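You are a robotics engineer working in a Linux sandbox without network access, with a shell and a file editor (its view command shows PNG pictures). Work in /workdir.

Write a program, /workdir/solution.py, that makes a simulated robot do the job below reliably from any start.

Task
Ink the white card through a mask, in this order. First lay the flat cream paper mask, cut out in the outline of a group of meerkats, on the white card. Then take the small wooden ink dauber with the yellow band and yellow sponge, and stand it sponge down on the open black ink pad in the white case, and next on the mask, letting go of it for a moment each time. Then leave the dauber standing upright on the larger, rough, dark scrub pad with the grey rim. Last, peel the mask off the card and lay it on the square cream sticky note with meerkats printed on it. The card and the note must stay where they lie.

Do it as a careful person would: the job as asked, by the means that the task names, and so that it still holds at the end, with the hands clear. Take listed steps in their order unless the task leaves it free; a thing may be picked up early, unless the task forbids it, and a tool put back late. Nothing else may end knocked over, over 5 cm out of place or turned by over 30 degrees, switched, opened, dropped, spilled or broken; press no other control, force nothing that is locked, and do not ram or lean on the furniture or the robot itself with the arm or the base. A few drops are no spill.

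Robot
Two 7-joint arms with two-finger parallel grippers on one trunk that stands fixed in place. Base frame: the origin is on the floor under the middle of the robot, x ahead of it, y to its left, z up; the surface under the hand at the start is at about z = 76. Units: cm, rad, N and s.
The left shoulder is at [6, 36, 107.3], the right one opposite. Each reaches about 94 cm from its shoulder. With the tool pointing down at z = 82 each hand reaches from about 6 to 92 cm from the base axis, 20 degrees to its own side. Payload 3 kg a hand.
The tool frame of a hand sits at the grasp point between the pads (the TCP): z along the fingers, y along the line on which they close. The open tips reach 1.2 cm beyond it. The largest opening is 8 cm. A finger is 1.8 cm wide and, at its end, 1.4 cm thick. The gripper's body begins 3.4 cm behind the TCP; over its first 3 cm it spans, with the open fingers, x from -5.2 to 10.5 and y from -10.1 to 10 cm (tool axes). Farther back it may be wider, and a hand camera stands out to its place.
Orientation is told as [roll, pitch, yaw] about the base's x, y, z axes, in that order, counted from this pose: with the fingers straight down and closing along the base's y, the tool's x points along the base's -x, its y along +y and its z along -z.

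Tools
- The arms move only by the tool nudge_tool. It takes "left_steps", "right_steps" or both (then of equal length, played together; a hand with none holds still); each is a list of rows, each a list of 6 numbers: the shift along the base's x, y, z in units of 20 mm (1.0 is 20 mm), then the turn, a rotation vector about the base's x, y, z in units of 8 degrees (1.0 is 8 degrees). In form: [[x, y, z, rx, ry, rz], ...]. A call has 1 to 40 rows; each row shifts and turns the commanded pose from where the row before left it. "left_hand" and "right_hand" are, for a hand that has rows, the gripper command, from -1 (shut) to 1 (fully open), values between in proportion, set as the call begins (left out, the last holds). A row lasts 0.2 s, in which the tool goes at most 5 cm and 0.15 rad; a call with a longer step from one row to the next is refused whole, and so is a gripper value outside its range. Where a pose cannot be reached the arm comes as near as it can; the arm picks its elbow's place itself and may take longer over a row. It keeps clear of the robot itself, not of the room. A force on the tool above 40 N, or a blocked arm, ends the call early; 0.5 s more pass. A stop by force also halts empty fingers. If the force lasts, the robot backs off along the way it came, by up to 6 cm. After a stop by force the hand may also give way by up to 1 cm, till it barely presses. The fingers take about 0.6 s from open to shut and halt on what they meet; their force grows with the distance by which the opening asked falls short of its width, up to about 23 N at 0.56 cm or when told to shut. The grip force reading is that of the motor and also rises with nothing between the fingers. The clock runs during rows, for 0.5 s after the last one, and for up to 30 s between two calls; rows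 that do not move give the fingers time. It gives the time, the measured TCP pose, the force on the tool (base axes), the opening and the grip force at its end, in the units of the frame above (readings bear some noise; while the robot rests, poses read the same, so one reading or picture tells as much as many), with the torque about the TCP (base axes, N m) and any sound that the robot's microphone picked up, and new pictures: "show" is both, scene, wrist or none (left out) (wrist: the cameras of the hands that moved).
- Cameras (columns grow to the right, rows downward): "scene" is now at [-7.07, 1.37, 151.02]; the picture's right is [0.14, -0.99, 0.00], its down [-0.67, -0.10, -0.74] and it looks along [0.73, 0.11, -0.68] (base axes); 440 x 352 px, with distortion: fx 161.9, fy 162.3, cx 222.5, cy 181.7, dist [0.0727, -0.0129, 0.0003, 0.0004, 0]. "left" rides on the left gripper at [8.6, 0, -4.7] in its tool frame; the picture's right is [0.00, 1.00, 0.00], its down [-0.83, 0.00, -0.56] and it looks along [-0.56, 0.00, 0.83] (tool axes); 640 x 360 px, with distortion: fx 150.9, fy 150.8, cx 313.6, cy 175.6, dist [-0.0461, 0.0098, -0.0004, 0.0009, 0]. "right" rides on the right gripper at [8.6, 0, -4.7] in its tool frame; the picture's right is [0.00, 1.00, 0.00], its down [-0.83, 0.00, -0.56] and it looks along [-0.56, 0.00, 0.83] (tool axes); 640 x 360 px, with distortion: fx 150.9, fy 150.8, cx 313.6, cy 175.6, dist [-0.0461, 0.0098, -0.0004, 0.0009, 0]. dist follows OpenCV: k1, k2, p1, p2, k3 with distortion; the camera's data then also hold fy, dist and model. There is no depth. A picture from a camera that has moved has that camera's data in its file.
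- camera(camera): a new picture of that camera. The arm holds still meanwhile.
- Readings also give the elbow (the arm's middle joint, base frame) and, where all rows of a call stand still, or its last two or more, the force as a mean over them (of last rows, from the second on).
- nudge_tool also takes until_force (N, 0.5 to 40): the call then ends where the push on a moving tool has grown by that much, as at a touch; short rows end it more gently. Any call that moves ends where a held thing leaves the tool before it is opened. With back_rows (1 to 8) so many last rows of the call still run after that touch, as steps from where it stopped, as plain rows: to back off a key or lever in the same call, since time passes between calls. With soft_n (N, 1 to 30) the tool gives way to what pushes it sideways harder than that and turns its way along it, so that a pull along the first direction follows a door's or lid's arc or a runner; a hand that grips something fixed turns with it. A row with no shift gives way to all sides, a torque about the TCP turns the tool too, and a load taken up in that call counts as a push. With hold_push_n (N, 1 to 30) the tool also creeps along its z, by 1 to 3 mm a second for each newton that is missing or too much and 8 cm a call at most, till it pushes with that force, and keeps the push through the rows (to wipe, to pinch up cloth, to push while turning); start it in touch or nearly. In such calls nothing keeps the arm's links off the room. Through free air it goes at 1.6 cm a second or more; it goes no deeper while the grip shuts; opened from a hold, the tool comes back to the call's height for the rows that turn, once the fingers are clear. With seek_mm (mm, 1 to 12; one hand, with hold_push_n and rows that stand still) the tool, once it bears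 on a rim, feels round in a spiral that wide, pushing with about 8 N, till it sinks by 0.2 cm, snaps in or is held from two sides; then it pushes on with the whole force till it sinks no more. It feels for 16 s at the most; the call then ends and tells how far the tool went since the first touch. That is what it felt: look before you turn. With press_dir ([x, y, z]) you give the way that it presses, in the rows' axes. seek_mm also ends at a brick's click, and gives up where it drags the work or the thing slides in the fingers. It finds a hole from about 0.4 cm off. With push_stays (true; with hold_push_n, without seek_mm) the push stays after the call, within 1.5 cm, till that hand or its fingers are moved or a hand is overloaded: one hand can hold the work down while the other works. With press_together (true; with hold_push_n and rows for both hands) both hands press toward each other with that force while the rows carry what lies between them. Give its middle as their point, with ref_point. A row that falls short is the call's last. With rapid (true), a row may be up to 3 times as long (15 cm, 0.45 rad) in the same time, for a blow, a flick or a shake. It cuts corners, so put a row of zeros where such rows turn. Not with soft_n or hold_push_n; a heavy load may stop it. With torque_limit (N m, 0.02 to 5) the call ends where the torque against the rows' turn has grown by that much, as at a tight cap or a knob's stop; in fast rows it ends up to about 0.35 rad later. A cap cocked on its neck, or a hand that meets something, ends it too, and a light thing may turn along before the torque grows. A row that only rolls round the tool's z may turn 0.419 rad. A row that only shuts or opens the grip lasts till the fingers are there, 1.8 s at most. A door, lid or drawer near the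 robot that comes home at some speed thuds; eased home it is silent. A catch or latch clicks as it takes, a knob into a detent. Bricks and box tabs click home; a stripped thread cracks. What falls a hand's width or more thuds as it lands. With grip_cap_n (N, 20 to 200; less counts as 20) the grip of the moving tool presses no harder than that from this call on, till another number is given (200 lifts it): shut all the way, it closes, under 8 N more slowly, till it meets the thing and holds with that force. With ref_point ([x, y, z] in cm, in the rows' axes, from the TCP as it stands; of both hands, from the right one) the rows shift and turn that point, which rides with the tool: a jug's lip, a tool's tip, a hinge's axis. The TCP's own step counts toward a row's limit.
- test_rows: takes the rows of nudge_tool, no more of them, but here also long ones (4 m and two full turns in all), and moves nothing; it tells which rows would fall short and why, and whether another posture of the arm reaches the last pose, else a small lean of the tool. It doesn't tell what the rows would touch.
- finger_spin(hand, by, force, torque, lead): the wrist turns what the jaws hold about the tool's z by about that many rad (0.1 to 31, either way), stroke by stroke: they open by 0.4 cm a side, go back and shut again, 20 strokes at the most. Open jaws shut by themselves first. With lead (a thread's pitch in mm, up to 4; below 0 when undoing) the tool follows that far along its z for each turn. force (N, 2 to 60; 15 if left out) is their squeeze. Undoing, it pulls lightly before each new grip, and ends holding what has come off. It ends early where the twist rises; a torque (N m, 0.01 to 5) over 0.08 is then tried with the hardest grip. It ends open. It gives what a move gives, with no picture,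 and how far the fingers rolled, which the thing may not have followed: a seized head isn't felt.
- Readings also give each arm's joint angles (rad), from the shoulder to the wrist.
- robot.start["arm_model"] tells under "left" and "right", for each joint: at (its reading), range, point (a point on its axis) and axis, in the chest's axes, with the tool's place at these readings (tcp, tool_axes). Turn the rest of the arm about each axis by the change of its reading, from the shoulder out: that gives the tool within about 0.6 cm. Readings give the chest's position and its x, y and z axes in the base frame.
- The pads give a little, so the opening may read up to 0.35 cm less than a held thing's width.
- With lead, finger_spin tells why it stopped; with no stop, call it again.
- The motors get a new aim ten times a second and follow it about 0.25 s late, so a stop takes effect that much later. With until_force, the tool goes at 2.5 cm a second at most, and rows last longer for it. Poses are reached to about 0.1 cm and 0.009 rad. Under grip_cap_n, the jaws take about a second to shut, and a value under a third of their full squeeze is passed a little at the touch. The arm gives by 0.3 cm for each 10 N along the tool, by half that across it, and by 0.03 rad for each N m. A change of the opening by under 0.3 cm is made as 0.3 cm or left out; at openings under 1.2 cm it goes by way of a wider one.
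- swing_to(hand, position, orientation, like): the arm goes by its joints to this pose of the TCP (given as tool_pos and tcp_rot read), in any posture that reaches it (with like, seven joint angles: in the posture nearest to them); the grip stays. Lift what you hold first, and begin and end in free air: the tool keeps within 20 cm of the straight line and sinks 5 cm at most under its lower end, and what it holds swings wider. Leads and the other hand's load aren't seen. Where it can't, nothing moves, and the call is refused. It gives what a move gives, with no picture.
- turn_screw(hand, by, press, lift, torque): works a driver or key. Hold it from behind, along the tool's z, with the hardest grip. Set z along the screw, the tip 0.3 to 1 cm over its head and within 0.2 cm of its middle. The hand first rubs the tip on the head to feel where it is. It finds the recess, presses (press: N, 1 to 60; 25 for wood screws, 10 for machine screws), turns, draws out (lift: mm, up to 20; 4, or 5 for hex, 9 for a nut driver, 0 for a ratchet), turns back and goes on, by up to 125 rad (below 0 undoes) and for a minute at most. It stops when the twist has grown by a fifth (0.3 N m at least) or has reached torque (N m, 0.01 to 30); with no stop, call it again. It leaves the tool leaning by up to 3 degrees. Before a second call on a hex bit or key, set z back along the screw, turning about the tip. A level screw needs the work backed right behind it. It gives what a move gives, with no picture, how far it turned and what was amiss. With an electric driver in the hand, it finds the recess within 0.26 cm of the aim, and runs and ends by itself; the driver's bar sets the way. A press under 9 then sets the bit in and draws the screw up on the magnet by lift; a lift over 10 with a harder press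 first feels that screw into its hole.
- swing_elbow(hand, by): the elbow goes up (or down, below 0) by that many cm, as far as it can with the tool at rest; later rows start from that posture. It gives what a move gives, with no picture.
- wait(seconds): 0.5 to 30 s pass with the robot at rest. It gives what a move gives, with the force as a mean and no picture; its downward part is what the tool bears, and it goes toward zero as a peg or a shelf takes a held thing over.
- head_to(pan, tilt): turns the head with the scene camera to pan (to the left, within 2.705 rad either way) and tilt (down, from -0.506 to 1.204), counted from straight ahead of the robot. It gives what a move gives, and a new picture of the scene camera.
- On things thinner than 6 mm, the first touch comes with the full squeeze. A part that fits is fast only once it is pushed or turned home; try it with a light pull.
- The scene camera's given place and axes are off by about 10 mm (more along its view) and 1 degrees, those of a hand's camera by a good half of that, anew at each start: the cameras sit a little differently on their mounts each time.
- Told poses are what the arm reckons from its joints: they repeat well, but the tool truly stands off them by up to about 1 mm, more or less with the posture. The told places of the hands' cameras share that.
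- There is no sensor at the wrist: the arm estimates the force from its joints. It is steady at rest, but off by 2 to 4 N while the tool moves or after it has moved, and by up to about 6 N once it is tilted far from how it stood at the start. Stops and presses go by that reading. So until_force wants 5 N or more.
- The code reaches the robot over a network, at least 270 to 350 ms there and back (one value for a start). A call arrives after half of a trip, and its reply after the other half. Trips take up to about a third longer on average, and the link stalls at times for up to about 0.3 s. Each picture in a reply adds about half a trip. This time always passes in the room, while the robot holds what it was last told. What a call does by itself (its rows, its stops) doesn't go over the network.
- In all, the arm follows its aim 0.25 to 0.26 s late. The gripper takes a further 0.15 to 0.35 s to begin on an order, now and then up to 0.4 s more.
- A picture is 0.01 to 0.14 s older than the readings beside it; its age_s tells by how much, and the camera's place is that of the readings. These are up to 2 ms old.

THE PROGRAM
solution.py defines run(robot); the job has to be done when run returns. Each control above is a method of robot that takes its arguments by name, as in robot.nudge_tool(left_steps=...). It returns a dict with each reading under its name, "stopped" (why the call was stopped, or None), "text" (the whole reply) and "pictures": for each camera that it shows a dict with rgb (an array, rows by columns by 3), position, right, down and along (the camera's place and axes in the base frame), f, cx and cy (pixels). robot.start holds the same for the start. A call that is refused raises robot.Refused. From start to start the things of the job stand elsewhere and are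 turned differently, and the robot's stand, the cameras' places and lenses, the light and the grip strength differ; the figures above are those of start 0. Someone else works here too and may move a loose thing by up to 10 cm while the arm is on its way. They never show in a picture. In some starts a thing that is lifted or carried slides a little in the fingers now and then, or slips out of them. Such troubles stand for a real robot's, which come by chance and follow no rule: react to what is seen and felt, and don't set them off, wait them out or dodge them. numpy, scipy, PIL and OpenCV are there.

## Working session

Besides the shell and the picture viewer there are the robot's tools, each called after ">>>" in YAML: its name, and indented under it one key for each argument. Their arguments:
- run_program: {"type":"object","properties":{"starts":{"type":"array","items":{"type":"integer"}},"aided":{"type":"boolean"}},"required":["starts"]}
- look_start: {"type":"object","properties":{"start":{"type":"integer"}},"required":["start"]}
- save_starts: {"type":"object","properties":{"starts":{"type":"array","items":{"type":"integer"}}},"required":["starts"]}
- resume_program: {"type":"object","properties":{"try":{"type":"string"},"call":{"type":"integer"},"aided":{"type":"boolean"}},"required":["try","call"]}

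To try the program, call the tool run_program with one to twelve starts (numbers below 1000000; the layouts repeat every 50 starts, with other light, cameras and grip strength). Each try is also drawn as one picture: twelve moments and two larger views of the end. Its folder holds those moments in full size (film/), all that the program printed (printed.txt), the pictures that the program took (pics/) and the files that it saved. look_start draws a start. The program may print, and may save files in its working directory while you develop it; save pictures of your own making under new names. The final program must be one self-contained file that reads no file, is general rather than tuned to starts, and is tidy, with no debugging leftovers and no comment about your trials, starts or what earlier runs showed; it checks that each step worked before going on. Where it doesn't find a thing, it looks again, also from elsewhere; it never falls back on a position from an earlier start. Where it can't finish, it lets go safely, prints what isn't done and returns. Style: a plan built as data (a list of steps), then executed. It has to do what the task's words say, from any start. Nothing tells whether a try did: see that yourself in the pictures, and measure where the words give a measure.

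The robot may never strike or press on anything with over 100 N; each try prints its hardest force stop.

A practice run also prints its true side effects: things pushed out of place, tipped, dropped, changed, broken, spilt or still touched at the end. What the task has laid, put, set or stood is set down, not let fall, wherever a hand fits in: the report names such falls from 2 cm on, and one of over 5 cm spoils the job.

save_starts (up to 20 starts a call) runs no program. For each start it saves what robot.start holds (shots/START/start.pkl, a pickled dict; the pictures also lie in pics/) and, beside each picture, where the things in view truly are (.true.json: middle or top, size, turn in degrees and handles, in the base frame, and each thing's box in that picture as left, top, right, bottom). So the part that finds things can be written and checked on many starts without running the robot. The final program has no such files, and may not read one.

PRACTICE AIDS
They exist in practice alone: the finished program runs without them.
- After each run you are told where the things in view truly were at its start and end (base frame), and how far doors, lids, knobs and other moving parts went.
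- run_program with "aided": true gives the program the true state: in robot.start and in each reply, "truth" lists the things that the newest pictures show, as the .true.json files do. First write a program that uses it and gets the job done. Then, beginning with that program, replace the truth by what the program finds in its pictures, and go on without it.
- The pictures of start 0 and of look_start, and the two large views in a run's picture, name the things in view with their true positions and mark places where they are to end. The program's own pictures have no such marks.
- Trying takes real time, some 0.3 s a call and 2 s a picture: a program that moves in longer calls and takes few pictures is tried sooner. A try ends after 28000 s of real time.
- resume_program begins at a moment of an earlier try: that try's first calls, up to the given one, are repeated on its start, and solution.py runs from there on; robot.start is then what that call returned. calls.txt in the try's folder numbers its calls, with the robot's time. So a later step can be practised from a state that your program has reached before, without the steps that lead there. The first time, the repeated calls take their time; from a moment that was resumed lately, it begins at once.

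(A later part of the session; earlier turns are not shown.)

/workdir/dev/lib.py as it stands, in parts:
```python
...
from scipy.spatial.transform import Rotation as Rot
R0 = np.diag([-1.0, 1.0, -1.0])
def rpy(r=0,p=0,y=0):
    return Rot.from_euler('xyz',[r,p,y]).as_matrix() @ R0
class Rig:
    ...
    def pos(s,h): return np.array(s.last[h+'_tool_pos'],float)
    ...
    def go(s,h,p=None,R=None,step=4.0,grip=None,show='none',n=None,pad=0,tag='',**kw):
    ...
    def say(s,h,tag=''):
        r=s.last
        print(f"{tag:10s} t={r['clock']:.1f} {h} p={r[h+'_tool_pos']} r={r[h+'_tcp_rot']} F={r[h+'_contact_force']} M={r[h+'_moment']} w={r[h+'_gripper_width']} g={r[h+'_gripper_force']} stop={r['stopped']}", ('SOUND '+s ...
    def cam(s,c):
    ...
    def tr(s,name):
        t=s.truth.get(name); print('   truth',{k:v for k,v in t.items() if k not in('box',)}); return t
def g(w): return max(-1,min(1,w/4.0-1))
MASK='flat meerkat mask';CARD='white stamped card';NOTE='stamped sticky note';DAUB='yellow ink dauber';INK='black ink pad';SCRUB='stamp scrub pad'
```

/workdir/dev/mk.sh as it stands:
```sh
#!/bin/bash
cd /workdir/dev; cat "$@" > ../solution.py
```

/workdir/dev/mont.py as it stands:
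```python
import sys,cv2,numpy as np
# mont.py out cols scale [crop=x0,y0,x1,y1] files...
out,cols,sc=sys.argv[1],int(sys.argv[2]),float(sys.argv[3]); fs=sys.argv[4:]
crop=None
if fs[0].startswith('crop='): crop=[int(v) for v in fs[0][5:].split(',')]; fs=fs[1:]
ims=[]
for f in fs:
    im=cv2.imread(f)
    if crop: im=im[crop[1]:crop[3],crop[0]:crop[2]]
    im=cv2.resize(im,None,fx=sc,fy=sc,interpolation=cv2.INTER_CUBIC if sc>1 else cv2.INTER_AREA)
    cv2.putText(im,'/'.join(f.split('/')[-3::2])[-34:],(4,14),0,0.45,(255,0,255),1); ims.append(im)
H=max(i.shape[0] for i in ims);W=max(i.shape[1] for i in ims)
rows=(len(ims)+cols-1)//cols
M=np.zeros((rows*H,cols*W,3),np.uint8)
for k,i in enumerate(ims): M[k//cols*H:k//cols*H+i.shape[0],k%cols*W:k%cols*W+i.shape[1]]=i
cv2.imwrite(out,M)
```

>>> run_program:
  starts: [3]
  aided: true

```text
start 3: the program ran to its end; ended at 29 s after 13 calls; force stops 0; side effects: none; picture: runs/005_start3/film.png
truly, at the start (base frame, cm): flat meerkat mask middle [41.4, 0.0, 76.0], its own corners [[40.0, 3.4, 76.0], [40.0, -3.4, 76.0], [43.9, -1.2, 76.0], [44.1, -0.1, 76.0]], 100% lying open; white stamped card middle [55.9, 5.6, 76.3], its own corners [[50.8, 11.9, 76.3], [50.8, -0.8, 76.3], [61.0, -0.8, 76.3], [61.0, 11.9, 76.3]], 100% lying open; yellow ink dauber middle [34.3, -23.3, 78.5], turned 70.0 degrees; black ink pad middle [69.3, -16.2, 77.7], turned -84.0 degrees; stamp scrub pad middle [30.8, 41.6, 76.7], turned -180.0 degrees; stamped sticky note middle [53.8, -9.3, 76.5], its own corners [[50.0, -5.5, 76.3], [50.0, -13.1, 76.3], [57.6, -13.0, 76.8], [57.5, -5.4, 76.8]], 100% lying open; ink pad lid middle [69.3, -16.2, 76.7], turned -84.0 degrees; grid paper pad middle [61.7, -2.1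, 76.1], turned -90.0 degrees; meerkat stamp middle [69.1, 9.4, 78.3], turned -87.0 degrees; large acrylic block middle [69.8, 8.9, 77.1], turned -86.0 degrees; cream card middle [51.5, -46.0, 76.0], its own corners [[47.5, -41.0, 76.0], [48.1, -51.4, 76.0], [55.5, -51.0, 76.0], [54.9, -40.6, 76.0]], 100% lying open; lid of the red ink pad middle [64.7, -45.0, 77.7], turned to -0.0 degrees (shut 0.0, open 170.0); red ink pad middle [65.0, -45.0, 76.7], turned -90.0 degrees; blue cap middle [71.0, 43.0, 77.6], turned -90.0 degrees; blue ink cube middle [71.0, 43.0, 76.8], turned -90.0 degrees; small acrylic block middle [87.0, 20.0, 76.8], turned -95.0 degrees
truly, at the end (base frame, cm): flat meerkat mask middle [41.4, 0.0, 76.0], its own corners [[40.0, 3.4, 76.0], [40.0, -3.4, 76.0], [43.9, -1.2, 76.0], [44.1, -0.1, 76.0]], 100% lying open; white stamped card middle [55.9, 5.6, 76.3], its own corners [[50.8, 11.9, 76.3], [50.8, -0.8, 76.3], [61.0, -0.8, 76.3], [61.0, 11.9, 76.3]], 100% lying open; yellow ink dauber middle [34.3, -23.3, 78.5], turned 70.0 degrees; black ink pad middle [69.3, -16.2, 77.7], turned -84.0 degrees; stamp scrub pad middle [30.8, 41.6, 76.7], turned -180.0 degrees; stamped sticky note middle [53.8, -9.3, 76.5], its own corners [[50.0, -5.5, 76.3], [50.0, -13.1, 76.3], [57.6, -13.0, 76.8], [57.5, -5.4, 76.8]], 100% lying open; grid paper pad middle [61.7, -2.1, 76.1], turned -90.0 degrees; meerkat stamp middle [69.1, 9.4, 78.3], turned -87.0 degrees; large acrylic block middle [69.8, 8.9, 77.1], turned -86.0 degrees; ink pad lid middle [69.3, -16.2, 76.7], turned -84.0 degrees; blue cap middle [71.0, 43.0, 77.6], turned -90.0 degrees; blue ink cube middle [71.0, 43.0, 76.8], turned -90.0 degrees; red cap middle [69.0, 50.0, 77.6], turned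 -90.0 degrees; red ink cube middle [69.0, 50.0, 76.8], turned -90.0 degrees; disc magnet middle [51.3, 63.6, 77.4], turned -90.0 degrees; disc magnet middle [54.0, 63.6, 77.4], turned -90.0 degrees
truly, parts that move: lid of the red ink pad turns from 0 (shut) to 170 (open) degrees: -0 at the start, -0 to -0 on the way, -0 at the end
.0}
lift       t=23.8 right p=[41.02, -0.0, 80.17] r=[0.0, 0.0, -0.004] F=[0.0, -0.4, 1.0] M=[0.01, 0.24, -0.09] w=0.07 g=0.1 stop=None 
   truth {'name': 'flat meerkat mask', 'centre': [41.4, 0.0, 76.0], 'corners': [[43.9, -1.2, 76.0], [41.8, 3.2, 76.0], [40.0, 3.4, 76.0], [40.0, -3.4, 76.0]], 'top_z': 76.0, 'own_corners': [[40.0, 3.4, 76.0], [40.0, -3.4, 76.0], [43.9, -1.2, 76.0], [44.1, -0.1, 76.0]], 'lies_open': 1.0}
clock: 23.8
left_tool_pos: [49.99, 34.96, 105.0]
left_tcp_rot: [0.0, 0.0, 0.002]
left_contact_force: [-1.5, -0.8, -0.2]
left_moment: [0.19, -0.15, -0.17]
left_gripper_width: 7.99
left_gripper_force: 0.1
left_joint angles: [0.094, -0.298, -0.068, 2.452, -0.024, 0.99, 0.044]
left_elbow: [4.59, 36.7, 139.9]
right_tool_pos: [41.02, -0.0, 80.17]
right_tcp_rot: [0.0, 0.0, -0.004]
right_contact_force: [0.0, -0.4, 1.0]
right_moment: [0.01, 0.24, -0.09]
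right_gripper_width: 0.07
right_gripper_force: 0.1
right_joint angles: [0.548, 0.398, 0.22, 2.372, -0.222, 0.389, 0.962]
right_elbow: [21.82, -24.19, 133.29]
right joints allow a turn about the tool's z of: [2.094, -5.236]
chest position: [-0.0, -0.01, 107.3]
chest axes: [[1.0, 0.0, 0.0001], [0.0, 1.0, 0.0], [-0.0001, 0.0, 1.0]]
head pan, tilt: [0.056, 1.044]
down       t=25.0 right p=[41.04, 0.02, 77.65] r=[0.0, 0.0, -0.004] F=[1.2, 0.7, 1.3] M=[-0.18, 0.29, 0.08] w=0.07 g=0.0 stop=None 
   truth {'name': 'flat meerkat mask', 'centre': [41.4, 0.0, 76.0], 'corners': [[43.9, -1.2, 76.0], [41.8, 3.2, 76.0], [40.0, 3.4, 76.0], [40.0, -3.4, 76.0]], 'top_z': 76.0, 'own_corners': [[40.0, 3.4, 76.0], [40.0, -3.4, 76.0], [43.9, -1.2, 76.0], [44.1, -0.1, 76.0]], 'lies_open': 1.0}
open       t=27.5 right p=[41.03, -0.02, 77.6] r=[0.0, 0.002, -0.004] F=[0.9, 1.0, 1.0] M=[-0.25, 0.24, -0.03] w=4.0 g=0.1 stop=None 
   truth {'name': 'flat meerkat mask', 'centre': [41.4, 0.0, 76.0], 'corners': [[43.9, -1.2, 76.0], [41.8, 3.2, 76.0], [40.0, 3.4, 76.0], [40.0, -3.4, 76.0]], 'top_z': 76.0, 'own_corners': [[40.0, 3.4, 76.0], [40.0, -3.4, 76.0], [43.9, -1.2, 76.0], [44.1, -0.1, 76.0]], 'lies_open': 1.0}
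lift       t=28.6 right p=[41.03, -0.05, 80.57] r=[0.0, 0.002, -0.004] F=[0.7, 1.3, 1.9] M=[-0.21, 0.18, -0.2] w=4.0 g=0.2 stop=None 
   truth {'name': 'flat meerkat mask', 'centre': [41.4, 0.0, 76.0], 'corners': [[43.9, -1.2, 76.0], [41.8, 3.2, 76.0], [40.0, 3.4, 76.0], [40.0, -3.4, 76.0]], 'top_z': 76.0, 'own_corners': [[40.0, 3.4, 76.0], [40.0, -3.4, 76.0], [43.9, -1.2, 76.0], [44.1, -0.1, 76.0]], 'lies_open': 1.0}
```

```bash
cd /workdir; grep -E "t=|truth" runs/005_start3/printed.txt | sed -e "s/'name': 'flat meerkat mask', //; s/'corners.*'top_z/top_z/" | cut -c1-220;  python3 dev/mont.py pics/m.png 3 2.5 crop=200,130,440,290 $(ls runs/005_start3/pics/*.png | grep -v 000_ | head -9)
```

```text
   truth {'centre': [41.4, 0.0, 76.0], top_z': 76.0, 'own_corners': [[40.0, 3.4, 76.0], [40.0, -3.4, 76.0], [43.9, -1.2, 76.0], [44.1, -0.1, 76.0]], 'lies_open': 1.0}
           t=1.7 left p=[50.01, 34.95, 105.0] r=[-0.002, 0.0, 0.0] F=[-1.0, -1.2, 0.5] M=[0.09, -0.18, -0.06] w=7.99 g=0.0 stop=None 
           t=4.1 right p=[40.96, 0.01, 80.03] r=[-0.005, 0.004, -0.005] F=[0.1, 1.4, 4.0] M=[-0.02, 0.13, 0.07] w=3.0 g=0.0 stop=None 
           t=5.7 right p=[41.06, -0.04, 77.83] r=[-0.003, 0.004, -0.005] F=[0.4, 0.4, 2.0] M=[-0.11, 0.46, -0.07] w=3.0 g=0.1 stop=None 
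touch      t=7.5 right p=[41.08, 0.05, 77.28] r=[-0.003, 0.004, -0.005] F=[0.3, 2.2, 3.0] M=[-0.23, 0.15, -0.11] w=3.0 g=0.1 stop=stopped in row 5 (right hand): the force on the tool changed by as much as was asked; the 
   truth {'centre': [41.4, 0.0, 76.0], top_z': 76.0, 'own_corners': [[40.0, 3.4, 76.0], [40.0, -3.4, 76.0], [43.9, -1.2, 76.0], [44.1, -0.1, 76.0]], 'lies_open': 1.0}
push       t=9.3 right p=[41.08, 0.05, 77.27] r=[-0.002, 0.004, -0.005] F=[0.2, 1.6, 5.5] M=[-0.19, 0.15, -0.08] w=3.0 g=0.1 stop=None 
w2.4       t=11.3 right p=[41.08, 0.02, 77.27] r=[0.0, 0.002, -0.005] F=[1.2, 1.0, 4.6] M=[-0.16, 0.33, -0.06] w=2.41 g=0.0 stop=None 
   truth {'centre': [41.4, 0.0, 76.0], top_z': 76.0, 'own_corners': [[40.0, 3.4, 76.0], [40.0, -3.4, 76.0], [43.9, -1.2, 76.0], [44.1, -0.1, 76.0]], 'lies_open': 1.0}
w1.8       t=13.5 right p=[41.09, 0.04, 77.27] r=[0.0, 0.002, -0.005] F=[1.2, 1.2, 4.7] M=[-0.16, 0.34, -0.05] w=1.7 g=0.1 stop=None 
   truth {'centre': [41.4, 0.0, 76.0], top_z': 76.0, 'own_corners': [[40.0, 3.4, 76.0], [40.0, -3.4, 76.0], [43.9, -1.2, 76.0], [44.1, -0.1, 76.0]], 'lies_open': 1.0}
w1.2       t=15.9 right p=[41.1, 0.07, 77.27] r=[0.0, 0.002, -0.005] F=[1.2, 1.4, 4.8] M=[-0.16, 0.34, -0.05] w=1.15 g=0.1 stop=None 
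   truth {'centre': [41.4, 0.0, 76.0], top_z': 76.0, 'own_corners': [[40.0, 3.4, 76.0], [40.0, -3.4, 76.0], [43.9, -1.2, 76.0], [44.1, -0.1, 76.0]], 'lies_open': 1.0}
w0.0       t=22.5 right p=[41.1, 0.02, 77.27] r=[0.0, 0.0, -0.004] F=[1.5, 1.0, 5.0] M=[-0.16, 0.34, -0.03] w=0.11 g=0.6 stop=None 
   truth {'centre': [41.4, 0.0, 76.0], top_z': 76.0, 'own_corners': [[40.0, 3.4, 76.0], [40.0, -3.4, 76.0], [43.9, -1.2, 76.0], [44.1, -0.1, 76.0]], 'lies_open': 1.0}
lift       t=23.8 right p=[41.02, -0.0, 80.17] r=[0.0, 0.0, -0.004] F=[0.0, -0.4, 1.0] M=[0.01, 0.24, -0.09] w=0.07 g=0.1 stop=None 
   truth {'centre': [41.4, 0.0, 76.0], top_z': 76.0, 'own_corners': [[40.0, 3.4, 76.0], [40.0, -3.4, 76.0], [43.9, -1.2, 76.0], [44.1, -0.1, 76.0]], 'lies_open': 1.0}
down       t=25.0 right p=[41.04, 0.02, 77.65] r=[0.0, 0.0, -0.004] F=[1.2, 0.7, 1.3] M=[-0.18, 0.29, 0.08] w=0.07 g=0.0 stop=None 
   truth {'centre': [41.4, 0.0, 76.0], top_z': 76.0, 'own_corners': [[40.0, 3.4, 76.0], [40.0, -3.4, 76.0], [43.9, -1.2, 76.0], [44.1, -0.1, 76.0]], 'lies_open': 1.0}
open       t=27.5 right p=[41.03, -0.02, 77.6] r=[0.0, 0.002, -0.004] F=[0.9, 1.0, 1.0] M=[-0.25, 0.24, -0.03] w=4.0 g=0.1 stop=None 
   truth {'centre': [41.4, 0.0, 76.0], top_z': 76.0, 'own_corners': [[40.0, 3.4, 76.0], [40.0, -3.4, 76.0], [43.9, -1.2, 76.0], [44.1, -0.1, 76.0]], 'lies_open': 1.0}
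lift       t=28.6 right p=[41.03, -0.05, 80.57] r=[0.0, 0.002, -0.004] F=[0.7, 1.3, 1.9] M=[-0.21, 0.18, -0.2] w=4.0 g=0.2 stop=None 
   truth {'centre': [41.4, 0.0, 76.0], top_z': 76.0, 'own_corners': [[40.0, 3.4, 76.0], [40.0, -3.4, 76.0], [43.9, -1.2, 76.0], [44.1, -0.1, 76.0]], 'lies_open': 1.0}
```

View /workdir/pics/m.png

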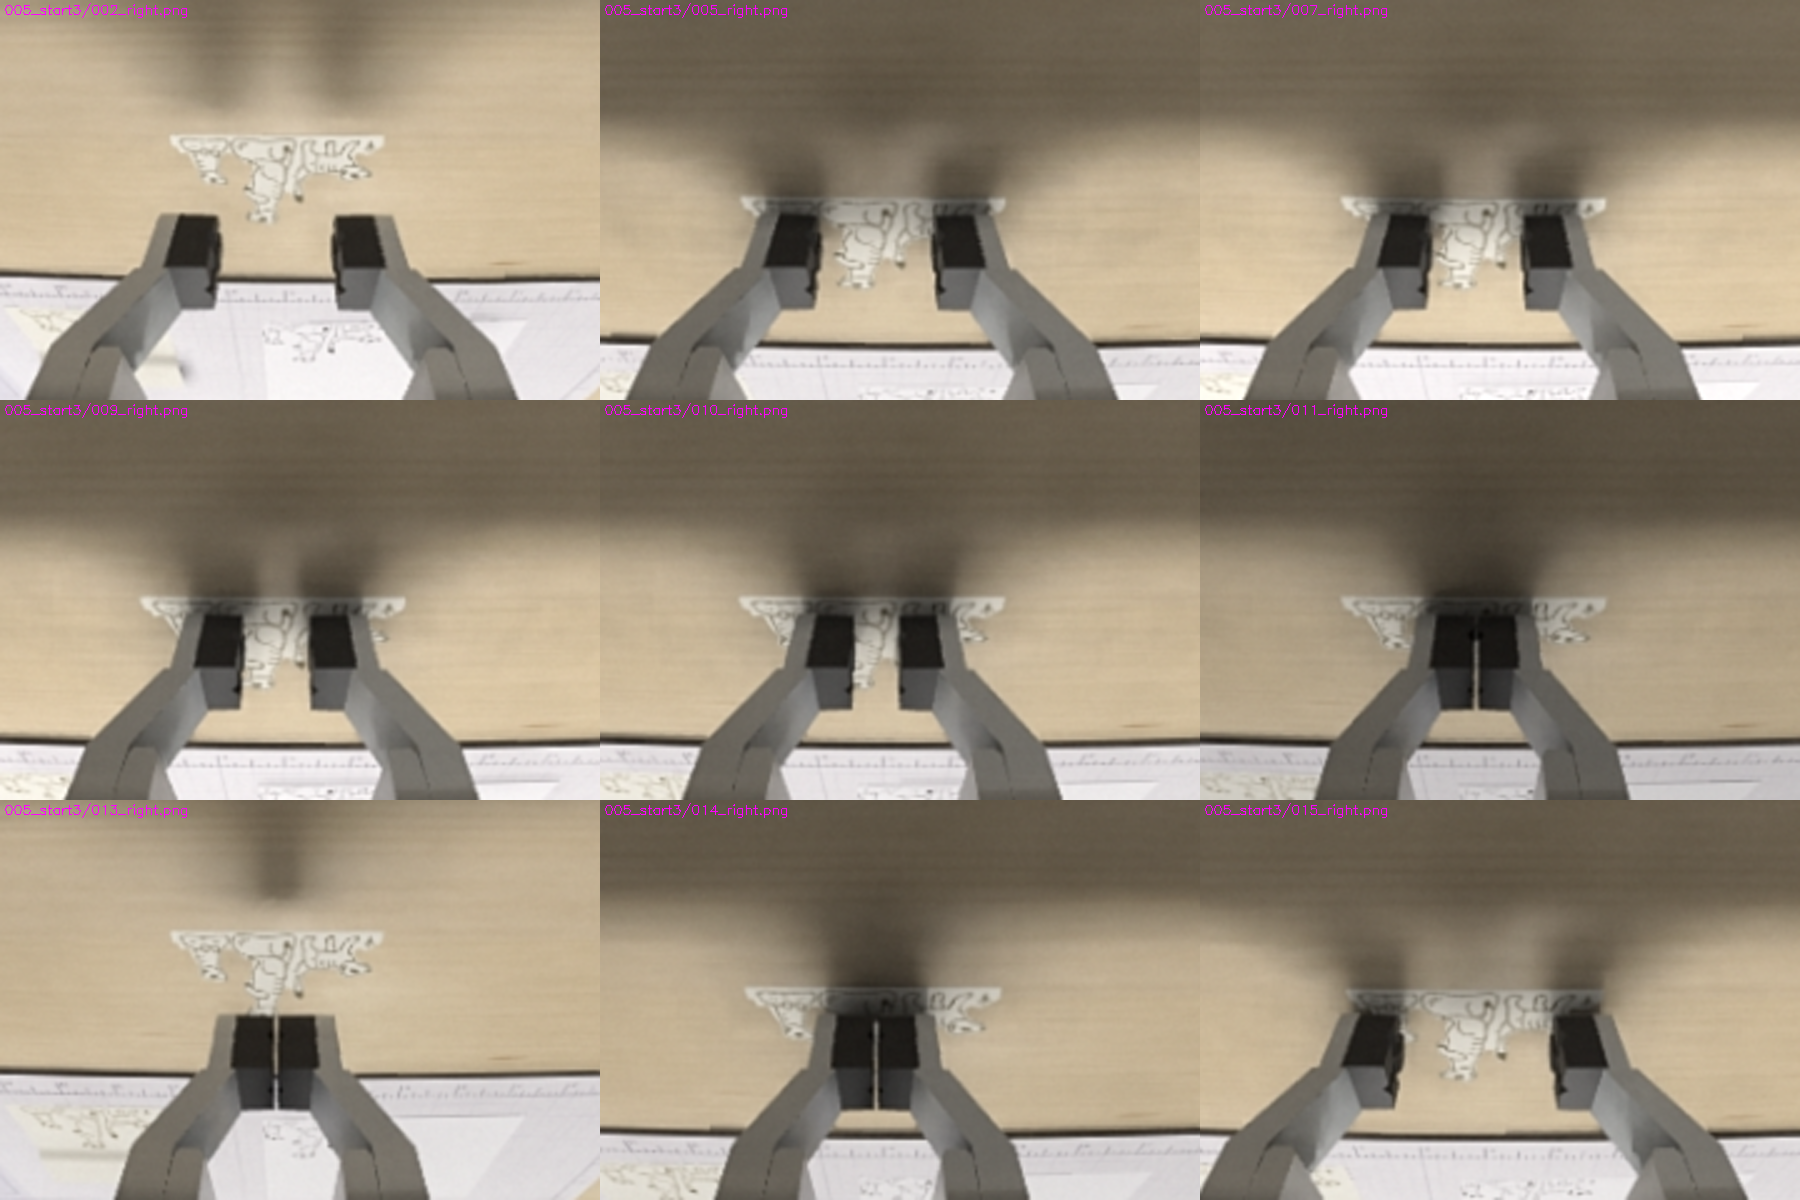

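```bash
cd /workdir/dev; python3 - <<'E'
s=open('lib.py').read()
s=s.replace("R0 = np.diag","_log=open('log.txt','w')\ndef print(*a):\n    _log.write(' '.join(str(x) for x in a)+'\\n'); _log.flush()\nR0 = np.diag",1)
s=s.replace("t=s.truth.get(name); print('   truth',{k:v for k,v in t.items() if k not in('box',)}); return t","t=s.truth.get(name); print('     T',name[:12],*[t[k] for k in ('centre','own_corners','top_z','lies_open','tilt','yaw') if k in t]); return t")
s=s.replace("stop={r['stopped']}\"","stop={str(r['stopped'])[:70] if r['stopped'] else ''}\"")
open('lib.py','w').write(s)
E
cat > e3.py <<'E'
def run(robot):
    r=Rig(robot)
    r.go('left',[50,35,105])
    for F,w0 in ((10,3.0),(18,3.0),(10,4.5)):
        m=np.array(r.tr(MASK)['centre'])
        r.go('right',[m[0]-0.4,m[1],78],rpy(),grip=g(w0),pad=2)
        r.go('right',[m[0]-0.4,m[1],76.4],until_force=5,n=8,tag='touch')
        r.go('right',n=6,hold_push_n=F,tag='push')
        for w in (w0-1.2,0):
            r.go('right',n=4,hold_push_n=F,grip=g(w),show='wrist',tag='w%.1f'%w); r.tr(MASK)
        r.go('right',r.pos('right')+[0,0,3],show='wrist',tag='lift'); r.tr(MASK)
        r.go('right',r.pos('right')+[0,0,-2.5],tag='down')
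        r.go('right',n=4,grip=g(4),tag='open')
        r.go('right',r.pos('right')+[0,0,3],show='wrist',tag='lift'); r.tr(MASK)
    m=np.array(r.tr(MASK)['centre'])
    r.go('right',[m[0]-0.4,m[1],78],rpy(),grip=g(1),pad=2)
    r.go('right',[m[0]-0.4,m[1],76.4],until_force=5,n=8,tag='touch')
    r.go('right',n=6,hold_push_n=8,tag='push')
    r.go('right',r.pos('right')+[-3,0,0],n=10,hold_push_n=8,tag='drag',show='wrist'); r.tr(MASK)
    r.go('right',r.pos('right')+[0,0,3],show='wrist',tag='lift'); r.tr(MASK)
E
./mk.sh lib.py e3.py
```

```text
(no output)
```

>>> run_program:
  starts: [3]
  aided: true

```text
start 3: the program ran to its end; ended at 66 s after 33 calls; force stops 6, the hardest at 40 N; side effects: none; picture: runs/006_start3/film.png
truly, at the start (base frame, cm): flat meerkat mask middle [41.4, 0.0, 76.0], its own corners [[40.0, 3.4, 76.0], [40.0, -3.4, 76.0], [43.9, -1.2, 76.0], [44.1, -0.1, 76.0]], 100% lying open; white stamped card middle [55.9, 5.6, 76.3], its own corners [[50.8, 11.9, 76.3], [50.8, -0.8, 76.3], [61.0, -0.8, 76.3], [61.0, 11.9, 76.3]], 100% lying open; yellow ink dauber middle [34.3, -23.3, 78.5], turned 70.0 degrees; black ink pad middle [69.3, -16.2, 77.7], turned -84.0 degrees; stamp scrub pad middle [30.8, 41.6, 76.7], turned -180.0 degrees; stamped sticky note middle [53.8, -9.3, 76.5], its own corners [[50.0, -5.5, 76.3], [50.0, -13.1, 76.3], [57.6, -13.0, 76.8], [57.5, -5.4, 76.8]], 100% lying open; ink pad lid middle [69.3, -16.2, 76.7], turned -84.0 degrees; grid paper pad middle [61.7, -2.1, 76.1], turned -90.0 degrees; meerkat stamp middle [69.1, 9.4, 78.3], turned -87.0 degrees; large acrylic block middle [69.8, 8.9, 77.1], turned -86.0 degrees; cream card middle [51.5, -46.0, 76.0], its own corners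 [[47.5, -41.0, 76.0], [48.1, -51.4, 76.0], [55.5, -51.0, 76.0], [54.9, -40.6, 76.0]], 100% lying open; lid of the red ink pad middle [64.7, -45.0, 77.7], turned to -0.0 degrees (shut 0.0, open 170.0); red ink pad middle [65.0, -45.0, 76.7], turned -90.0 degrees; blue cap middle [71.0, 43.0, 77.6], turned -90.0 degrees; blue ink cube middle [71.0, 43.0, 76.8], turned -90.0 degrees; small acrylic block middle [87.0, 20.0, 76.8], turned -95.0 degrees
truly, at the end (base frame, cm): flat meerkat mask middle [41.4, 0.0, 76.0], its own corners [[40.0, 3.4, 76.0], [40.0, -3.4, 76.0], [43.9, -1.2, 76.0], [44.1, -0.1, 76.0]], 100% lying open; white stamped card middle [55.9, 5.6, 76.3], its own corners [[50.8, 11.9, 76.3], [50.8, -0.8, 76.3], [61.0, -0.8, 76.3], [61.0, 11.9, 76.3]], 100% lying open; yellow ink dauber middle [34.3, -23.3, 78.5], turned 70.0 degrees; black ink pad middle [69.3, -16.2, 77.7], turned -84.0 degrees; stamp scrub pad middle [30.8, 41.6, 76.7], turned -180.0 degrees; stamped sticky note middle [53.8, -9.3, 76.5], its own corners [[50.0, -5.5, 76.3], [50.0, -13.1, 76.3], [57.6, -13.0, 76.8], [57.5, -5.4, 76.8]], 100% lying open; grid paper pad middle [61.7, -2.1, 76.1], turned -90.0 degrees; meerkat stamp middle [69.1, 9.4, 78.3], turned -87.0 degrees; large acrylic block middle [69.8, 8.9, 77.1], turned -86.0 degrees; blue cap middle [71.0, 43.0, 77.6], turned -90.0 degrees; ink pad lid middle [69.3, -16.2, 76.7], turned -84.0 degrees; blue ink cube middle [71.0, 43.0, 76.8], turned -90.0 degrees; red cap middle [69.0, 50.0, 77.6], turned -90.0 degrees; red ink cube middle [69.0, 50.0, 76.8], turned -90.0 degrees; disc magnet middle [51.3, 63.6, 77.4], turned -90.0 degrees; disc magnet middle [54.0, 63.6, 77.4], turned -90.0 degrees
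truly, parts that move: lid of the red ink pad turns from 0 (shut) to 170 (open) degrees: -0 at the start, -0 to -0 on the way, -0 at the end
```

```bash
cd /workdir; ls runs/006_start3; cut -c1-230 runs/006_start3/log.txt
```

```text
calls.txt
film
film.png
log.txt
pics
printed.txt
solution.py
           t=1.7 left p=[50.01, 34.95, 105.0] r=[-0.002, 0.0, 0.0] F=[-1.0, -1.2, 0.5] M=[0.09, -0.18, -0.06] w=7.99 g=0.0 stop= 
     T flat meerkat [41.4, 0.0, 76.0] [[40.0, 3.4, 76.0], [40.0, -3.4, 76.0], [43.9, -1.2, 76.0], [44.1, -0.1, 76.0]] 76.0 1.0
           t=4.7 right p=[41.03, 0.0, 78.07] r=[0.001, -0.002, 0.002] F=[0.4, -0.1, 2.5] M=[0.06, 0.2, -0.03] w=3.0 g=0.0 stop= 
touch      t=6.7 right p=[41.02, -0.1, 77.27] r=[0.001, -0.002, 0.002] F=[1.5, 1.9, 2.2] M=[-0.17, 0.33, 0.06] w=3.0 g=0.0 stop=stopped in row 6 (right hand): the force on the tool changed by as muc 
push       t=8.4 right p=[40.99, -0.1, 77.31] r=[0.0, -0.002, 0.002] F=[1.0, 0.5, 2.1] M=[-0.01, 0.26, -0.09] w=3.0 g=0.0 stop=stopped in row 5 (right hand): the force on the tool passed its limit  
w1.8       t=11.6 right p=[40.99, -0.12, 77.27] r=[-0.002, 0.0, 0.002] F=[1.4, 0.2, 1.6] M=[-0.12, 0.29, -0.1] w=1.85 g=0.0 stop=stopped in row 4 (right hand): the force on the tool passed its limit  
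     T flat meerkat [41.4, 0.0, 76.0] [[40.0, 3.4, 76.0], [40.0, -3.4, 76.0], [43.9, -1.2, 76.0], [44.1, -0.1, 76.0]] 76.0 1.0
w0.0       t=14.4 right p=[41.01, -0.13, 77.29] r=[-0.002, 0.002, 0.003] F=[1.1, 1.9, 2.6] M=[-0.21, 0.31, -0.07] w=0.0 g=17.3 stop=stopped in row 4 (right hand): the force on the tool passed its limit  
     T flat meerkat [41.4, 0.0, 76.0] [[40.0, 3.4, 76.0], [40.0, -3.4, 76.0], [43.9, -1.2, 76.0], [44.1, -0.1, 76.0]] 76.0 1.0
lift       t=15.6 right p=[40.99, -0.15, 80.27] r=[-0.002, 0.0, 0.002] F=[0.8, 1.5, 0.5] M=[-0.08, 0.36, 0.01] w=0.0 g=17.5 stop= 
     T flat meerkat [41.4, 0.0, 76.0] [[40.0, 3.4, 76.0], [40.0, -3.4, 76.0], [43.9, -1.2, 76.0], [44.1, -0.1, 76.0]] 76.0 1.0
down       t=16.8 right p=[41.01, -0.07, 77.76] r=[-0.002, 0.0, 0.002] F=[1.0, 1.7, 1.9] M=[-0.25, 0.38, 0.03] w=0.0 g=17.8 stop= 
open       t=18.8 right p=[41.0, -0.09, 77.77] r=[-0.002, 0.0, 0.002] F=[1.1, 1.7, 1.7] M=[-0.25, 0.38, 0.02] w=4.0 g=0.1 stop= 
lift       t=19.8 right p=[41.03, -0.12, 80.7] r=[0.0, 0.0, 0.002] F=[1.4, 0.7, -0.2] M=[-0.09, 0.23, -0.19] w=4.0 g=0.1 stop= 
     T flat meerkat [41.4, 0.0, 76.0] [[40.0, 3.4, 76.0], [40.0, -3.4, 76.0], [43.9, -1.2, 76.0], [44.1, -0.1, 76.0]] 76.0 1.0
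     T flat meerkat [41.4, 0.0, 76.0] [[40.0, 3.4, 76.0], [40.0, -3.4, 76.0], [43.9, -1.2, 76.0], [44.1, -0.1, 76.0]] 76.0 1.0
           t=21.4 right p=[40.97, 0.02, 78.03] r=[-0.002, 0.0, 0.002] F=[1.5, 1.1, 1.4] M=[-0.2, 0.32, -0.07] w=3.0 g=0.0 stop= 
touch      t=23.3 right p=[40.96, -0.05, 77.28] r=[-0.002, 0.0, 0.002] F=[0.6, 1.3, 2.7] M=[-0.12, 0.33, -0.05] w=3.0 g=0.1 stop=stopped in row 6 (right hand): the force on the tool changed by as muc 
push       t=25.3 right p=[40.95, -0.05, 77.27] r=[0.0, 0.0, 0.002] F=[0.2, -1.8, 12.1] M=[-0.09, 0.23, -0.01] w=3.0 g=0.0 stop= 
w1.8       t=26.9 right p=[41.04, 0.05, 77.27] r=[-0.002, 0.002, 0.005] F=[0.6, -0.1, 2.6] M=[-0.09, 0.2, 0.0] w=1.48 g=0.1 stop=stopped in row 1 (right hand): the held thing left the tool; the comma 
     T flat meerkat [41.4, 0.0, 76.0] [[40.0, 3.4, 76.0], [40.0, -3.4, 76.0], [43.9, -1.2, 76.0], [44.1, -0.1, 76.0]] 76.0 1.0
w0.0       t=33.5 right p=[41.1, 0.12, 77.27] r=[0.002, -0.004, 0.003] F=[3.2, 1.2, 11.6] M=[-0.38, 0.36, -0.03] w=0.0 g=2.7 stop= 
     T flat meerkat [41.4, 0.0, 76.0] [[40.0, 3.4, 76.0], [40.0, -3.4, 76.0], [43.9, -1.2, 76.0], [44.1, -0.1, 76.0]] 76.0 1.0
lift       t=34.7 right p=[41.03, 0.04, 79.48] r=[0.0, -0.002, 0.003] F=[-0.6, 2.1, 1.8] M=[-0.42, 0.13, -0.03] w=0.0 g=0.0 stop=stopped in row 1 (right hand): the held thing left the tool; the comma 
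     T flat meerkat [41.4, 0.0, 76.0] [[40.0, 3.4, 76.0], [40.0, -3.4, 76.0], [43.9, -1.2, 76.0], [44.1, -0.1, 76.0]] 76.0 1.0
down       t=36.2 right p=[40.94, -0.0, 77.35] r=[-0.002, 0.001, 0.003] F=[1.8, 0.7, 1.4] M=[-0.06, 0.27, -0.05] w=0.0 g=0.0 stop=stopped in row 1 (right hand): the force on the tool passed its limit  
open       t=38.4 right p=[40.95, -0.04, 77.29] r=[-0.002, 0.001, 0.003] F=[0.0, 0.2, 1.8] M=[-0.1, 0.27, -0.12] w=4.0 g=0.1 stop= 
lift       t=39.5 right p=[40.91, -0.04, 80.25] r=[-0.002, 0.001, 0.003] F=[0.1, 1.5, 0.3] M=[-0.23, 0.23, 0.1] w=4.0 g=0.0 stop= 
     T flat meerkat [41.4, 0.0, 76.0] [[40.0, 3.4, 76.0], [40.0, -3.4, 76.0], [43.9, -1.2, 76.0], [44.1, -0.1, 76.0]] 76.0 1.0
     T flat meerkat [41.4, 0.0, 76.0] [[40.0, 3.4, 76.0], [40.0, -3.4, 76.0], [43.9, -1.2, 76.0], [44.1, -0.1, 76.0]] 76.0 1.0
           t=41.1 right p=[41.0, 0.01, 78.05] r=[-0.002, 0.001, 0.003] F=[1.2, 1.6, 2.0] M=[-0.23, 0.26, -0.03] w=4.51 g=0.1 stop= 
touch      t=43.0 right p=[41.03, 0.01, 77.28] r=[-0.002, 0.001, 0.003] F=[1.3, 2.7, 2.7] M=[-0.42, 0.4, -0.09] w=4.51 g=0.0 stop=stopped in row 5 (right hand): the force on the tool changed by as muc 
push       t=44.9 right p=[40.98, 0.01, 77.33] r=[-0.002, 0.001, 0.003] F=[2.0, 2.4, 2.9] M=[-0.2, 0.45, 0.08] w=4.51 g=0.1 stop=stopped in row 6 (right hand): the force on the tool passed its limit  
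w3.3       t=47.4 right p=[40.94, -0.01, 77.25] r=[0.0, 0.001, 0.003] F=[-8.3, 1.7, 21.9] M=[-0.6, 0.5, 0.07] w=3.29 g=0.0 stop= 
     T flat meerkat [41.4, 0.0, 76.0] [[40.0, 3.4, 76.0], [40.0, -3.4, 76.0], [43.9, -1.2, 76.0], [44.1, -0.1, 76.0]] 76.0 1.0
w0.0       t=50.0 right p=[40.96, 0.0, 77.27] r=[-0.002, 0.001, 0.003] F=[1.1, 1.4, 4.2] M=[-0.19, 0.39, 0.07] w=0.0 g=18.8 stop= 
     T flat meerkat [41.4, 0.0, 76.0] [[40.0, 3.4, 76.0], [40.0, -3.4, 76.0], [43.9, -1.2, 76.0], [44.1, -0.1, 76.0]] 76.0 1.0
lift       t=51.4 right p=[40.97, 0.01, 80.05] r=[-0.002, 0.001, 0.003] F=[1.4, 0.0, 2.6] M=[-0.09, 0.31, -0.05] w=0.0 g=19.6 stop= 
     T flat meerkat [41.4, 0.0, 76.0] [[40.0, 3.4, 76.0], [40.0, -3.4, 76.0], [43.9, -1.2, 76.0], [44.1, -0.1, 76.0]] 76.0 1.0
down       t=52.5 right p=[40.99, -0.04, 77.53] r=[-0.002, 0.001, 0.003] F=[1.8, 1.4, 0.4] M=[-0.25, 0.33, 0.04] w=0.0 g=19.0 stop= 
open       t=54.5 right p=[40.99, -0.06, 77.54] r=[-0.002, 0.001, 0.003] F=[2.0, 1.3, 0.3] M=[-0.22, 0.34, 0.07] w=4.0 g=0.1 stop= 
lift       t=55.6 right p=[40.98, -0.03, 80.56] r=[0.0, 0.001, 0.003] F=[0.8, 0.8, 1.2] M=[-0.24, 0.31, -0.13] w=4.0 g=0.1 stop= 
     T flat meerkat [41.4, 0.0, 76.0] [[40.0, 3.4, 76.0], [40.0, -3.4, 76.0], [43.9, -1.2, 76.0], [44.1, -0.1, 76.0]] 76.0 1.0
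     T flat meerkat [41.4, 0.0, 76.0] [[40.0, 3.4, 76.0], [40.0, -3.4, 76.0], [43.9, -1.2, 76.0], [44.1, -0.1, 76.0]] 76.0 1.0
           t=57.2 right p=[40.99, 0.06, 77.97] r=[0.0, 0.001, 0.003] F=[1.9, 0.7, 2.3] M=[-0.22, 0.4, -0.06] w=1.0 g=0.0 stop= 
touch      t=59.2 right p=[41.0, -0.02, 77.28] r=[-0.002, 0.001, 0.003] F=[0.4, 1.7, 3.7] M=[-0.13, 0.17, 0.07] w=1.0 g=0.1 stop=stopped in row 6 (right hand): the force on the tool changed by as muc 
push       t=61.7 right p=[40.96, -0.06, 77.29] r=[-0.002, 0.003, 0.003] F=[0.6, 0.7, 2.3] M=[-0.31, 0.38, 0.06] w=1.0 g=0.0 stop=stopped in row 6 (right hand): the force on the tool passed its limit  
drag       t=64.5 right p=[38.31, 0.04, 77.18] r=[0.0, -0.003, 0.004] F=[7.2, -0.6, 7.6] M=[-0.26, 0.32, 0.04] w=1.04 g=0.3 stop= 
     T flat meerkat [41.4, 0.0, 76.0] [[40.0, 3.4, 76.0], [40.0, -3.4, 76.0], [43.9, -1.2, 76.0], [44.1, -0.1, 76.0]] 76.0 1.0
lift       t=65.7 right p=[38.01, -0.01, 79.82] r=[-0.002, 0.002, 0.004] F=[0.9, -0.1, 0.3] M=[0.13, 0.28, -0.01] w=1.0 g=0.2 stop= 
     T flat meerkat [41.4, 0.0, 76.0] [[40.0, 3.4, 76.0], [40.0, -3.4, 76.0], [43.9, -1.2, 76.0], [44.1, -0.1, 76.0]] 76.0 1.0
```

```bash
cd /workdir/dev; cat > e4.py <<'E'
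def run(robot):
    r=Rig(robot)
    r.go('left',[50,35,105])
    m=np.array(r.tr(MASK)['centre'])
    r.go('right',[m[0]-3.2,m[1],78],rpy(),grip=g(1.0),pad=2)
    r.go('right',[m[0]-3.2,m[1],76.4],until_force=5,n=8,tag='touch')
    r.go('right',r.pos('right')+[0,0,-0.1],n=2,pad=2,tag='push')
    for k in range(4):
        r.go('right',r.pos('right')+[0.5,0,0],n=3,tag='edge',show='wrist'); r.tr(MASK)
    r.go('right',r.pos('right')+[0,0,3],show='wrist',tag='lift'); r.tr(MASK)
    m=np.array(r.tr(MASK)['centre'])
    r.go('right',[m[0]-0.8,m[1],78],rpy(),grip=g(8.0),pad=2)
    r.go('right',[m[0]-0.8,m[1],76.4],until_force=5,n=8,tag='touch')
    r.go('right',r.pos('right')+[0,0,-0.1],n=2,pad=2,tag='push')
    for w in (6.8,6.2,5.5,4.5):
        r.go('right',n=3,grip=g(w),show='wrist',tag='w%.1f'%w); r.tr(MASK)
    r.go('right',r.pos('right')+[0,0,3],show='wrist',tag='lift'); r.tr(MASK)
E
./mk.sh lib.py e4.py
```

```text
(no output)
```

>>> run_program:
  starts: [3]
  aided: true

```text
start 3: the program ran to its end; ended at 30 s after 17 calls; force stops 1, the hardest at 40 N; side effects: mask is still touched; picture: runs/007_start3/film.png
truly, at the start (base frame, cm): flat meerkat mask middle [41.4, 0.0, 76.0], its own corners [[40.0, 3.4, 76.0], [40.0, -3.4, 76.0], [43.9, -1.2, 76.0], [44.1, -0.1, 76.0]], 100% lying open; white stamped card middle [55.9, 5.6, 76.3], its own corners [[50.8, 11.9, 76.3], [50.8, -0.8, 76.3], [61.0, -0.8, 76.3], [61.0, 11.9, 76.3]], 100% lying open; yellow ink dauber middle [34.3, -23.3, 78.5], turned 70.0 degrees; black ink pad middle [69.3, -16.2, 77.7], turned -84.0 degrees; stamp scrub pad middle [30.8, 41.6, 76.7], turned -180.0 degrees; stamped sticky note middle [53.8, -9.3, 76.5], its own corners [[50.0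, -5.5, 76.3], [50.0, -13.1, 76.3], [57.6, -13.0, 76.8], [57.5, -5.4, 76.8]], 100% lying open; ink pad lid middle [69.3, -16.2, 76.7], turned -84.0 degrees; grid paper pad middle [61.7, -2.1, 76.1], turned -90.0 degrees; meerkat stamp middle [69.1, 9.4, 78.3], turned -87.0 degrees; large acrylic block middle [69.8, 8.9, 77.1], turned -86.0 degrees; cream card middle [51.5, -46.0, 76.0], its own corners [[47.5, -41.0, 76.0], [48.1, -51.4, 76.0], [55.5, -51.0, 76.0], [54.9, -40.6, 76.0]], 100% lying open; lid of the red ink pad middle [64.7, -45.0, 77.7], turned to -0.0 degrees (shut 0.0, open 170.0); red ink pad middle [65.0, -45.0, 76.7], turned -90.0 degrees; blue cap middle [71.0, 43.0, 77.6], turned -90.0 degrees; blue ink cube middle [71.0, 43.0, 76.8], turned -90.0 degrees; small acrylic block middle [87.0, 20.0, 76.8], turned -95.0 degrees
truly, at the end (base frame, cm): flat meerkat mask middle [42.9, -0.5, 79.9], its own corners [[41.2, 2.2, 79.4], [41.1, -2.0, 79.1], [45.3, -1.9, 79.4], [45.5, -0.8, 79.1]], 90% lying open; white stamped card middle [55.9, 5.6, 76.3], its own corners [[50.8, 11.9, 76.3], [50.8, -0.8, 76.3], [61.0, -0.8, 76.3], [61.0, 11.9, 76.3]], 100% lying open; yellow ink dauber middle [34.3, -23.3, 78.5], turned 70.0 degrees; black ink pad middle [69.3, -16.2, 77.7], turned -84.0 degrees; stamp scrub pad middle [30.8, 41.6, 76.7], turned -180.0 degrees; stamped sticky note middle [53.8, -9.3, 76.5], its own corners [[50.0, -5.5, 76.3], [50.0, -13.1, 76.3], [57.6, -13.0, 76.8], [57.5, -5.4, 76.8]], 100% lying open; grid paper pad middle [61.7, -2.1, 76.1], turned -90.0 degrees; meerkat stamp middle [69.1, 9.4, 78.3], turned -87.0 degrees; large acrylic block middle [69.8, 8.9, 77.1], turned -86.0 degrees; ink pad lid middle [69.3, -16.2, 76.7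], turned -84.0 degrees; blue cap middle [71.0, 43.0, 77.6], turned -90.0 degrees; blue ink cube middle [71.0, 43.0, 76.8], turned -90.0 degrees; red cap middle [69.0, 50.0, 77.6], turned -90.0 degrees; red ink cube middle [69.0, 50.0, 76.8], turned -90.0 degrees; disc magnet middle [51.3, 63.6, 77.4], turned -90.0 degrees; disc magnet middle [54.0, 63.6, 77.4], turned -90.0 degrees
truly, parts that move: lid of the red ink pad turns from 0 (shut) to 170 (open) degrees: -0 at the start, -0 to -0 on the way, -0 at the end
```

```bash
cd /workdir; cat > dev/last.sh <<'E'
#!/bin/bash
cd /workdir; d=$(ls -d runs/* | sort | tail -1); echo $d; sed -e 's/ M=\[[^]]*\]//; s/stop=stopped in/ST/; s/ stop= *$//; s/T flat meerkat/Tm/; s/ the force on the tool//' $d/log.txt | cut -c1-200
python3 dev/mont.py pics/m.png ${1:-4} ${2:-2} crop=${3:-200,130,440,290} $(ls $d/pics/*.png | grep -v 000_ | head -${4:-16})
E
chmod +x dev/last.sh; dev/last.sh
```

```text
runs/007_start3
           t=1.7 left p=[49.99, 34.95, 105.03] r=[-0.002, 0.0, 0.0] F=[-1.1, -1.5, 0.9] w=7.99 g=0.0
     Tm [41.4, 0.0, 76.0] [[40.0, 3.4, 76.0], [40.0, -3.4, 76.0], [43.9, -1.2, 76.0], [44.1, -0.1, 76.0]] 76.0 1.0
           t=4.7 right p=[38.25, 0.0, 77.96] r=[-0.004, 0.001, -0.003] F=[0.8, 0.5, 2.2] w=1.04 g=0.0
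touch      t=6.9 right p=[38.23, -0.04, 77.18] r=[-0.004, 0.001, -0.003] F=[1.6, 2.2, 2.3] w=1.04 g=0.0 ST row 7 (right hand): changed by as muc 
push       t=8.6 right p=[38.24, -0.02, 77.17] r=[-0.002, 0.001, -0.003] F=[1.2, 1.8, 4.8] w=1.04 g=0.0
edge       t=10.1 right p=[38.7, -0.0, 77.18] r=[-0.002, 0.001, -0.001] F=[-2.4, 0.6, 5.0] w=1.04 g=0.0
     Tm [41.4, 0.0, 76.0] [[40.0, 3.4, 76.0], [40.0, -3.4, 76.0], [43.9, -1.2, 76.0], [44.1, -0.1, 76.0]] 76.0 1.0
edge       t=11.9 right p=[39.15, -0.03, 77.2] r=[-0.002, 0.001, -0.001] F=[0.4, 0.2, 1.0] w=1.04 g=0.0 ST row 3 (right hand): passed its limit  
     Tm [41.6, 0.0, 76.0] [[40.2, 3.4, 76.0], [40.2, -3.4, 76.0], [44.1, -1.2, 76.0], [44.3, -0.1, 76.0]] 76.0 1.0
edge       t=13.4 right p=[39.59, -0.02, 77.2] r=[-0.002, 0.001, -0.001] F=[-2.3, -0.3, 2.6] w=1.04 g=0.1
     Tm [42.0, 0.0, 76.0] [[40.6, 3.4, 76.0], [40.6, -3.4, 76.0], [44.5, -1.2, 76.0], [44.7, -0.1, 76.0]] 76.0 1.0
edge       t=15.0 right p=[40.11, 0.01, 77.22] r=[-0.002, 0.001, -0.001] F=[0.5, 0.9, 1.1] w=1.04 g=0.1
     Tm [42.6, 0.0, 76.0] [[41.1, 3.4, 76.0], [41.1, -3.3, 76.0], [45.0, -1.2, 76.0], [45.3, -0.1, 76.0]] 76.0 1.0
lift       t=16.1 right p=[40.14, -0.07, 80.13] r=[0.0, 0.002, -0.002] F=[0.8, 2.2, 0.7] w=1.04 g=0.0
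     Tm [42.5, 0.0, 76.0] [[41.1, 3.4, 76.0], [41.1, -3.3, 76.0], [45.0, -1.2, 76.0], [45.3, -0.1, 76.0]] 76.0 1.0
     Tm [42.5, 0.0, 76.0] [[41.1, 3.4, 76.0], [41.1, -3.3, 76.0], [45.0, -1.2, 76.0], [45.3, -0.1, 76.0]] 76.0 1.0
           t=17.8 right p=[41.7, -0.01, 78.05] r=[-0.003, -0.004, 0.0] F=[0.8, 1.0, 1.3] w=7.99 g=0.1
touch      t=19.8 right p=[41.73, 0.09, 77.18] r=[-0.002, -0.004, 0.0] F=[-0.8, -0.5, 1.2] w=7.99 g=0.1 ST row 6 (right hand): changed by as muc 
push       t=21.4 right p=[41.74, 0.1, 77.17] r=[-0.002, -0.004, 0.0] F=[-1.1, -0.8, 3.5] w=7.99 g=0.1
w6.8       t=23.0 right p=[41.7, 0.05, 77.19] r=[0.0, -0.002, 0.0] F=[-1.2, -1.2, 4.4] w=6.81 g=0.0
     Tm [42.6, 0.0, 76.0] [[41.1, 3.4, 76.0], [41.1, -3.3, 76.0], [45.0, -1.2, 76.0], [45.3, -0.1, 76.0]] 76.0 1.0
w6.2       t=25.0 right p=[41.7, 0.06, 77.19] r=[0.0, 0.0, 0.0] F=[-1.4, 0.5, 4.1] w=6.14 g=0.1
     Tm [42.7, -0.1, 76.6] [[41.1, 3.1, 76.1], [41.1, -2.9, 76.1], [45.1, -1.3, 76.2], [45.3, -0.2, 76.0]] 77.3 1.0
w5.5       t=27.0 right p=[41.7, 0.07, 77.19] r=[0.0, 0.0, -0.002] F=[-0.8, 0.0, 3.9] w=5.48 g=0.0
     Tm [42.8, -0.3, 76.8] [[41.1, 2.7, 76.4], [41.1, -2.5, 76.1], [45.2, -1.6, 76.3], [45.4, -0.5, 76.0]] 77.8 1.0
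w4.5       t=28.9 right p=[41.69, 0.08, 77.19] r=[0.0, 0.002, -0.002] F=[0.3, 0.3, 4.5] w=4.44 g=0.0
     Tm [42.9, -0.4, 77.0] [[41.2, 2.2, 76.5], [41.1, -2.0, 76.1], [45.2, -1.9, 76.3], [45.4, -0.8, 76.0]] 78.1 0.9
lift       t=30.1 right p=[41.72, 0.05, 80.0] r=[-0.002, 0.002, -0.002] F=[0.6, 0.7, 1.0] w=4.48 g=0.0
     Tm [42.9, -0.5, 79.8] [[41.2, 2.2, 79.3], [41.1, -2.0, 79.0], [45.3, -1.9, 79.3], [45.5, -0.8, 79.0]] 81.0 0.89
```

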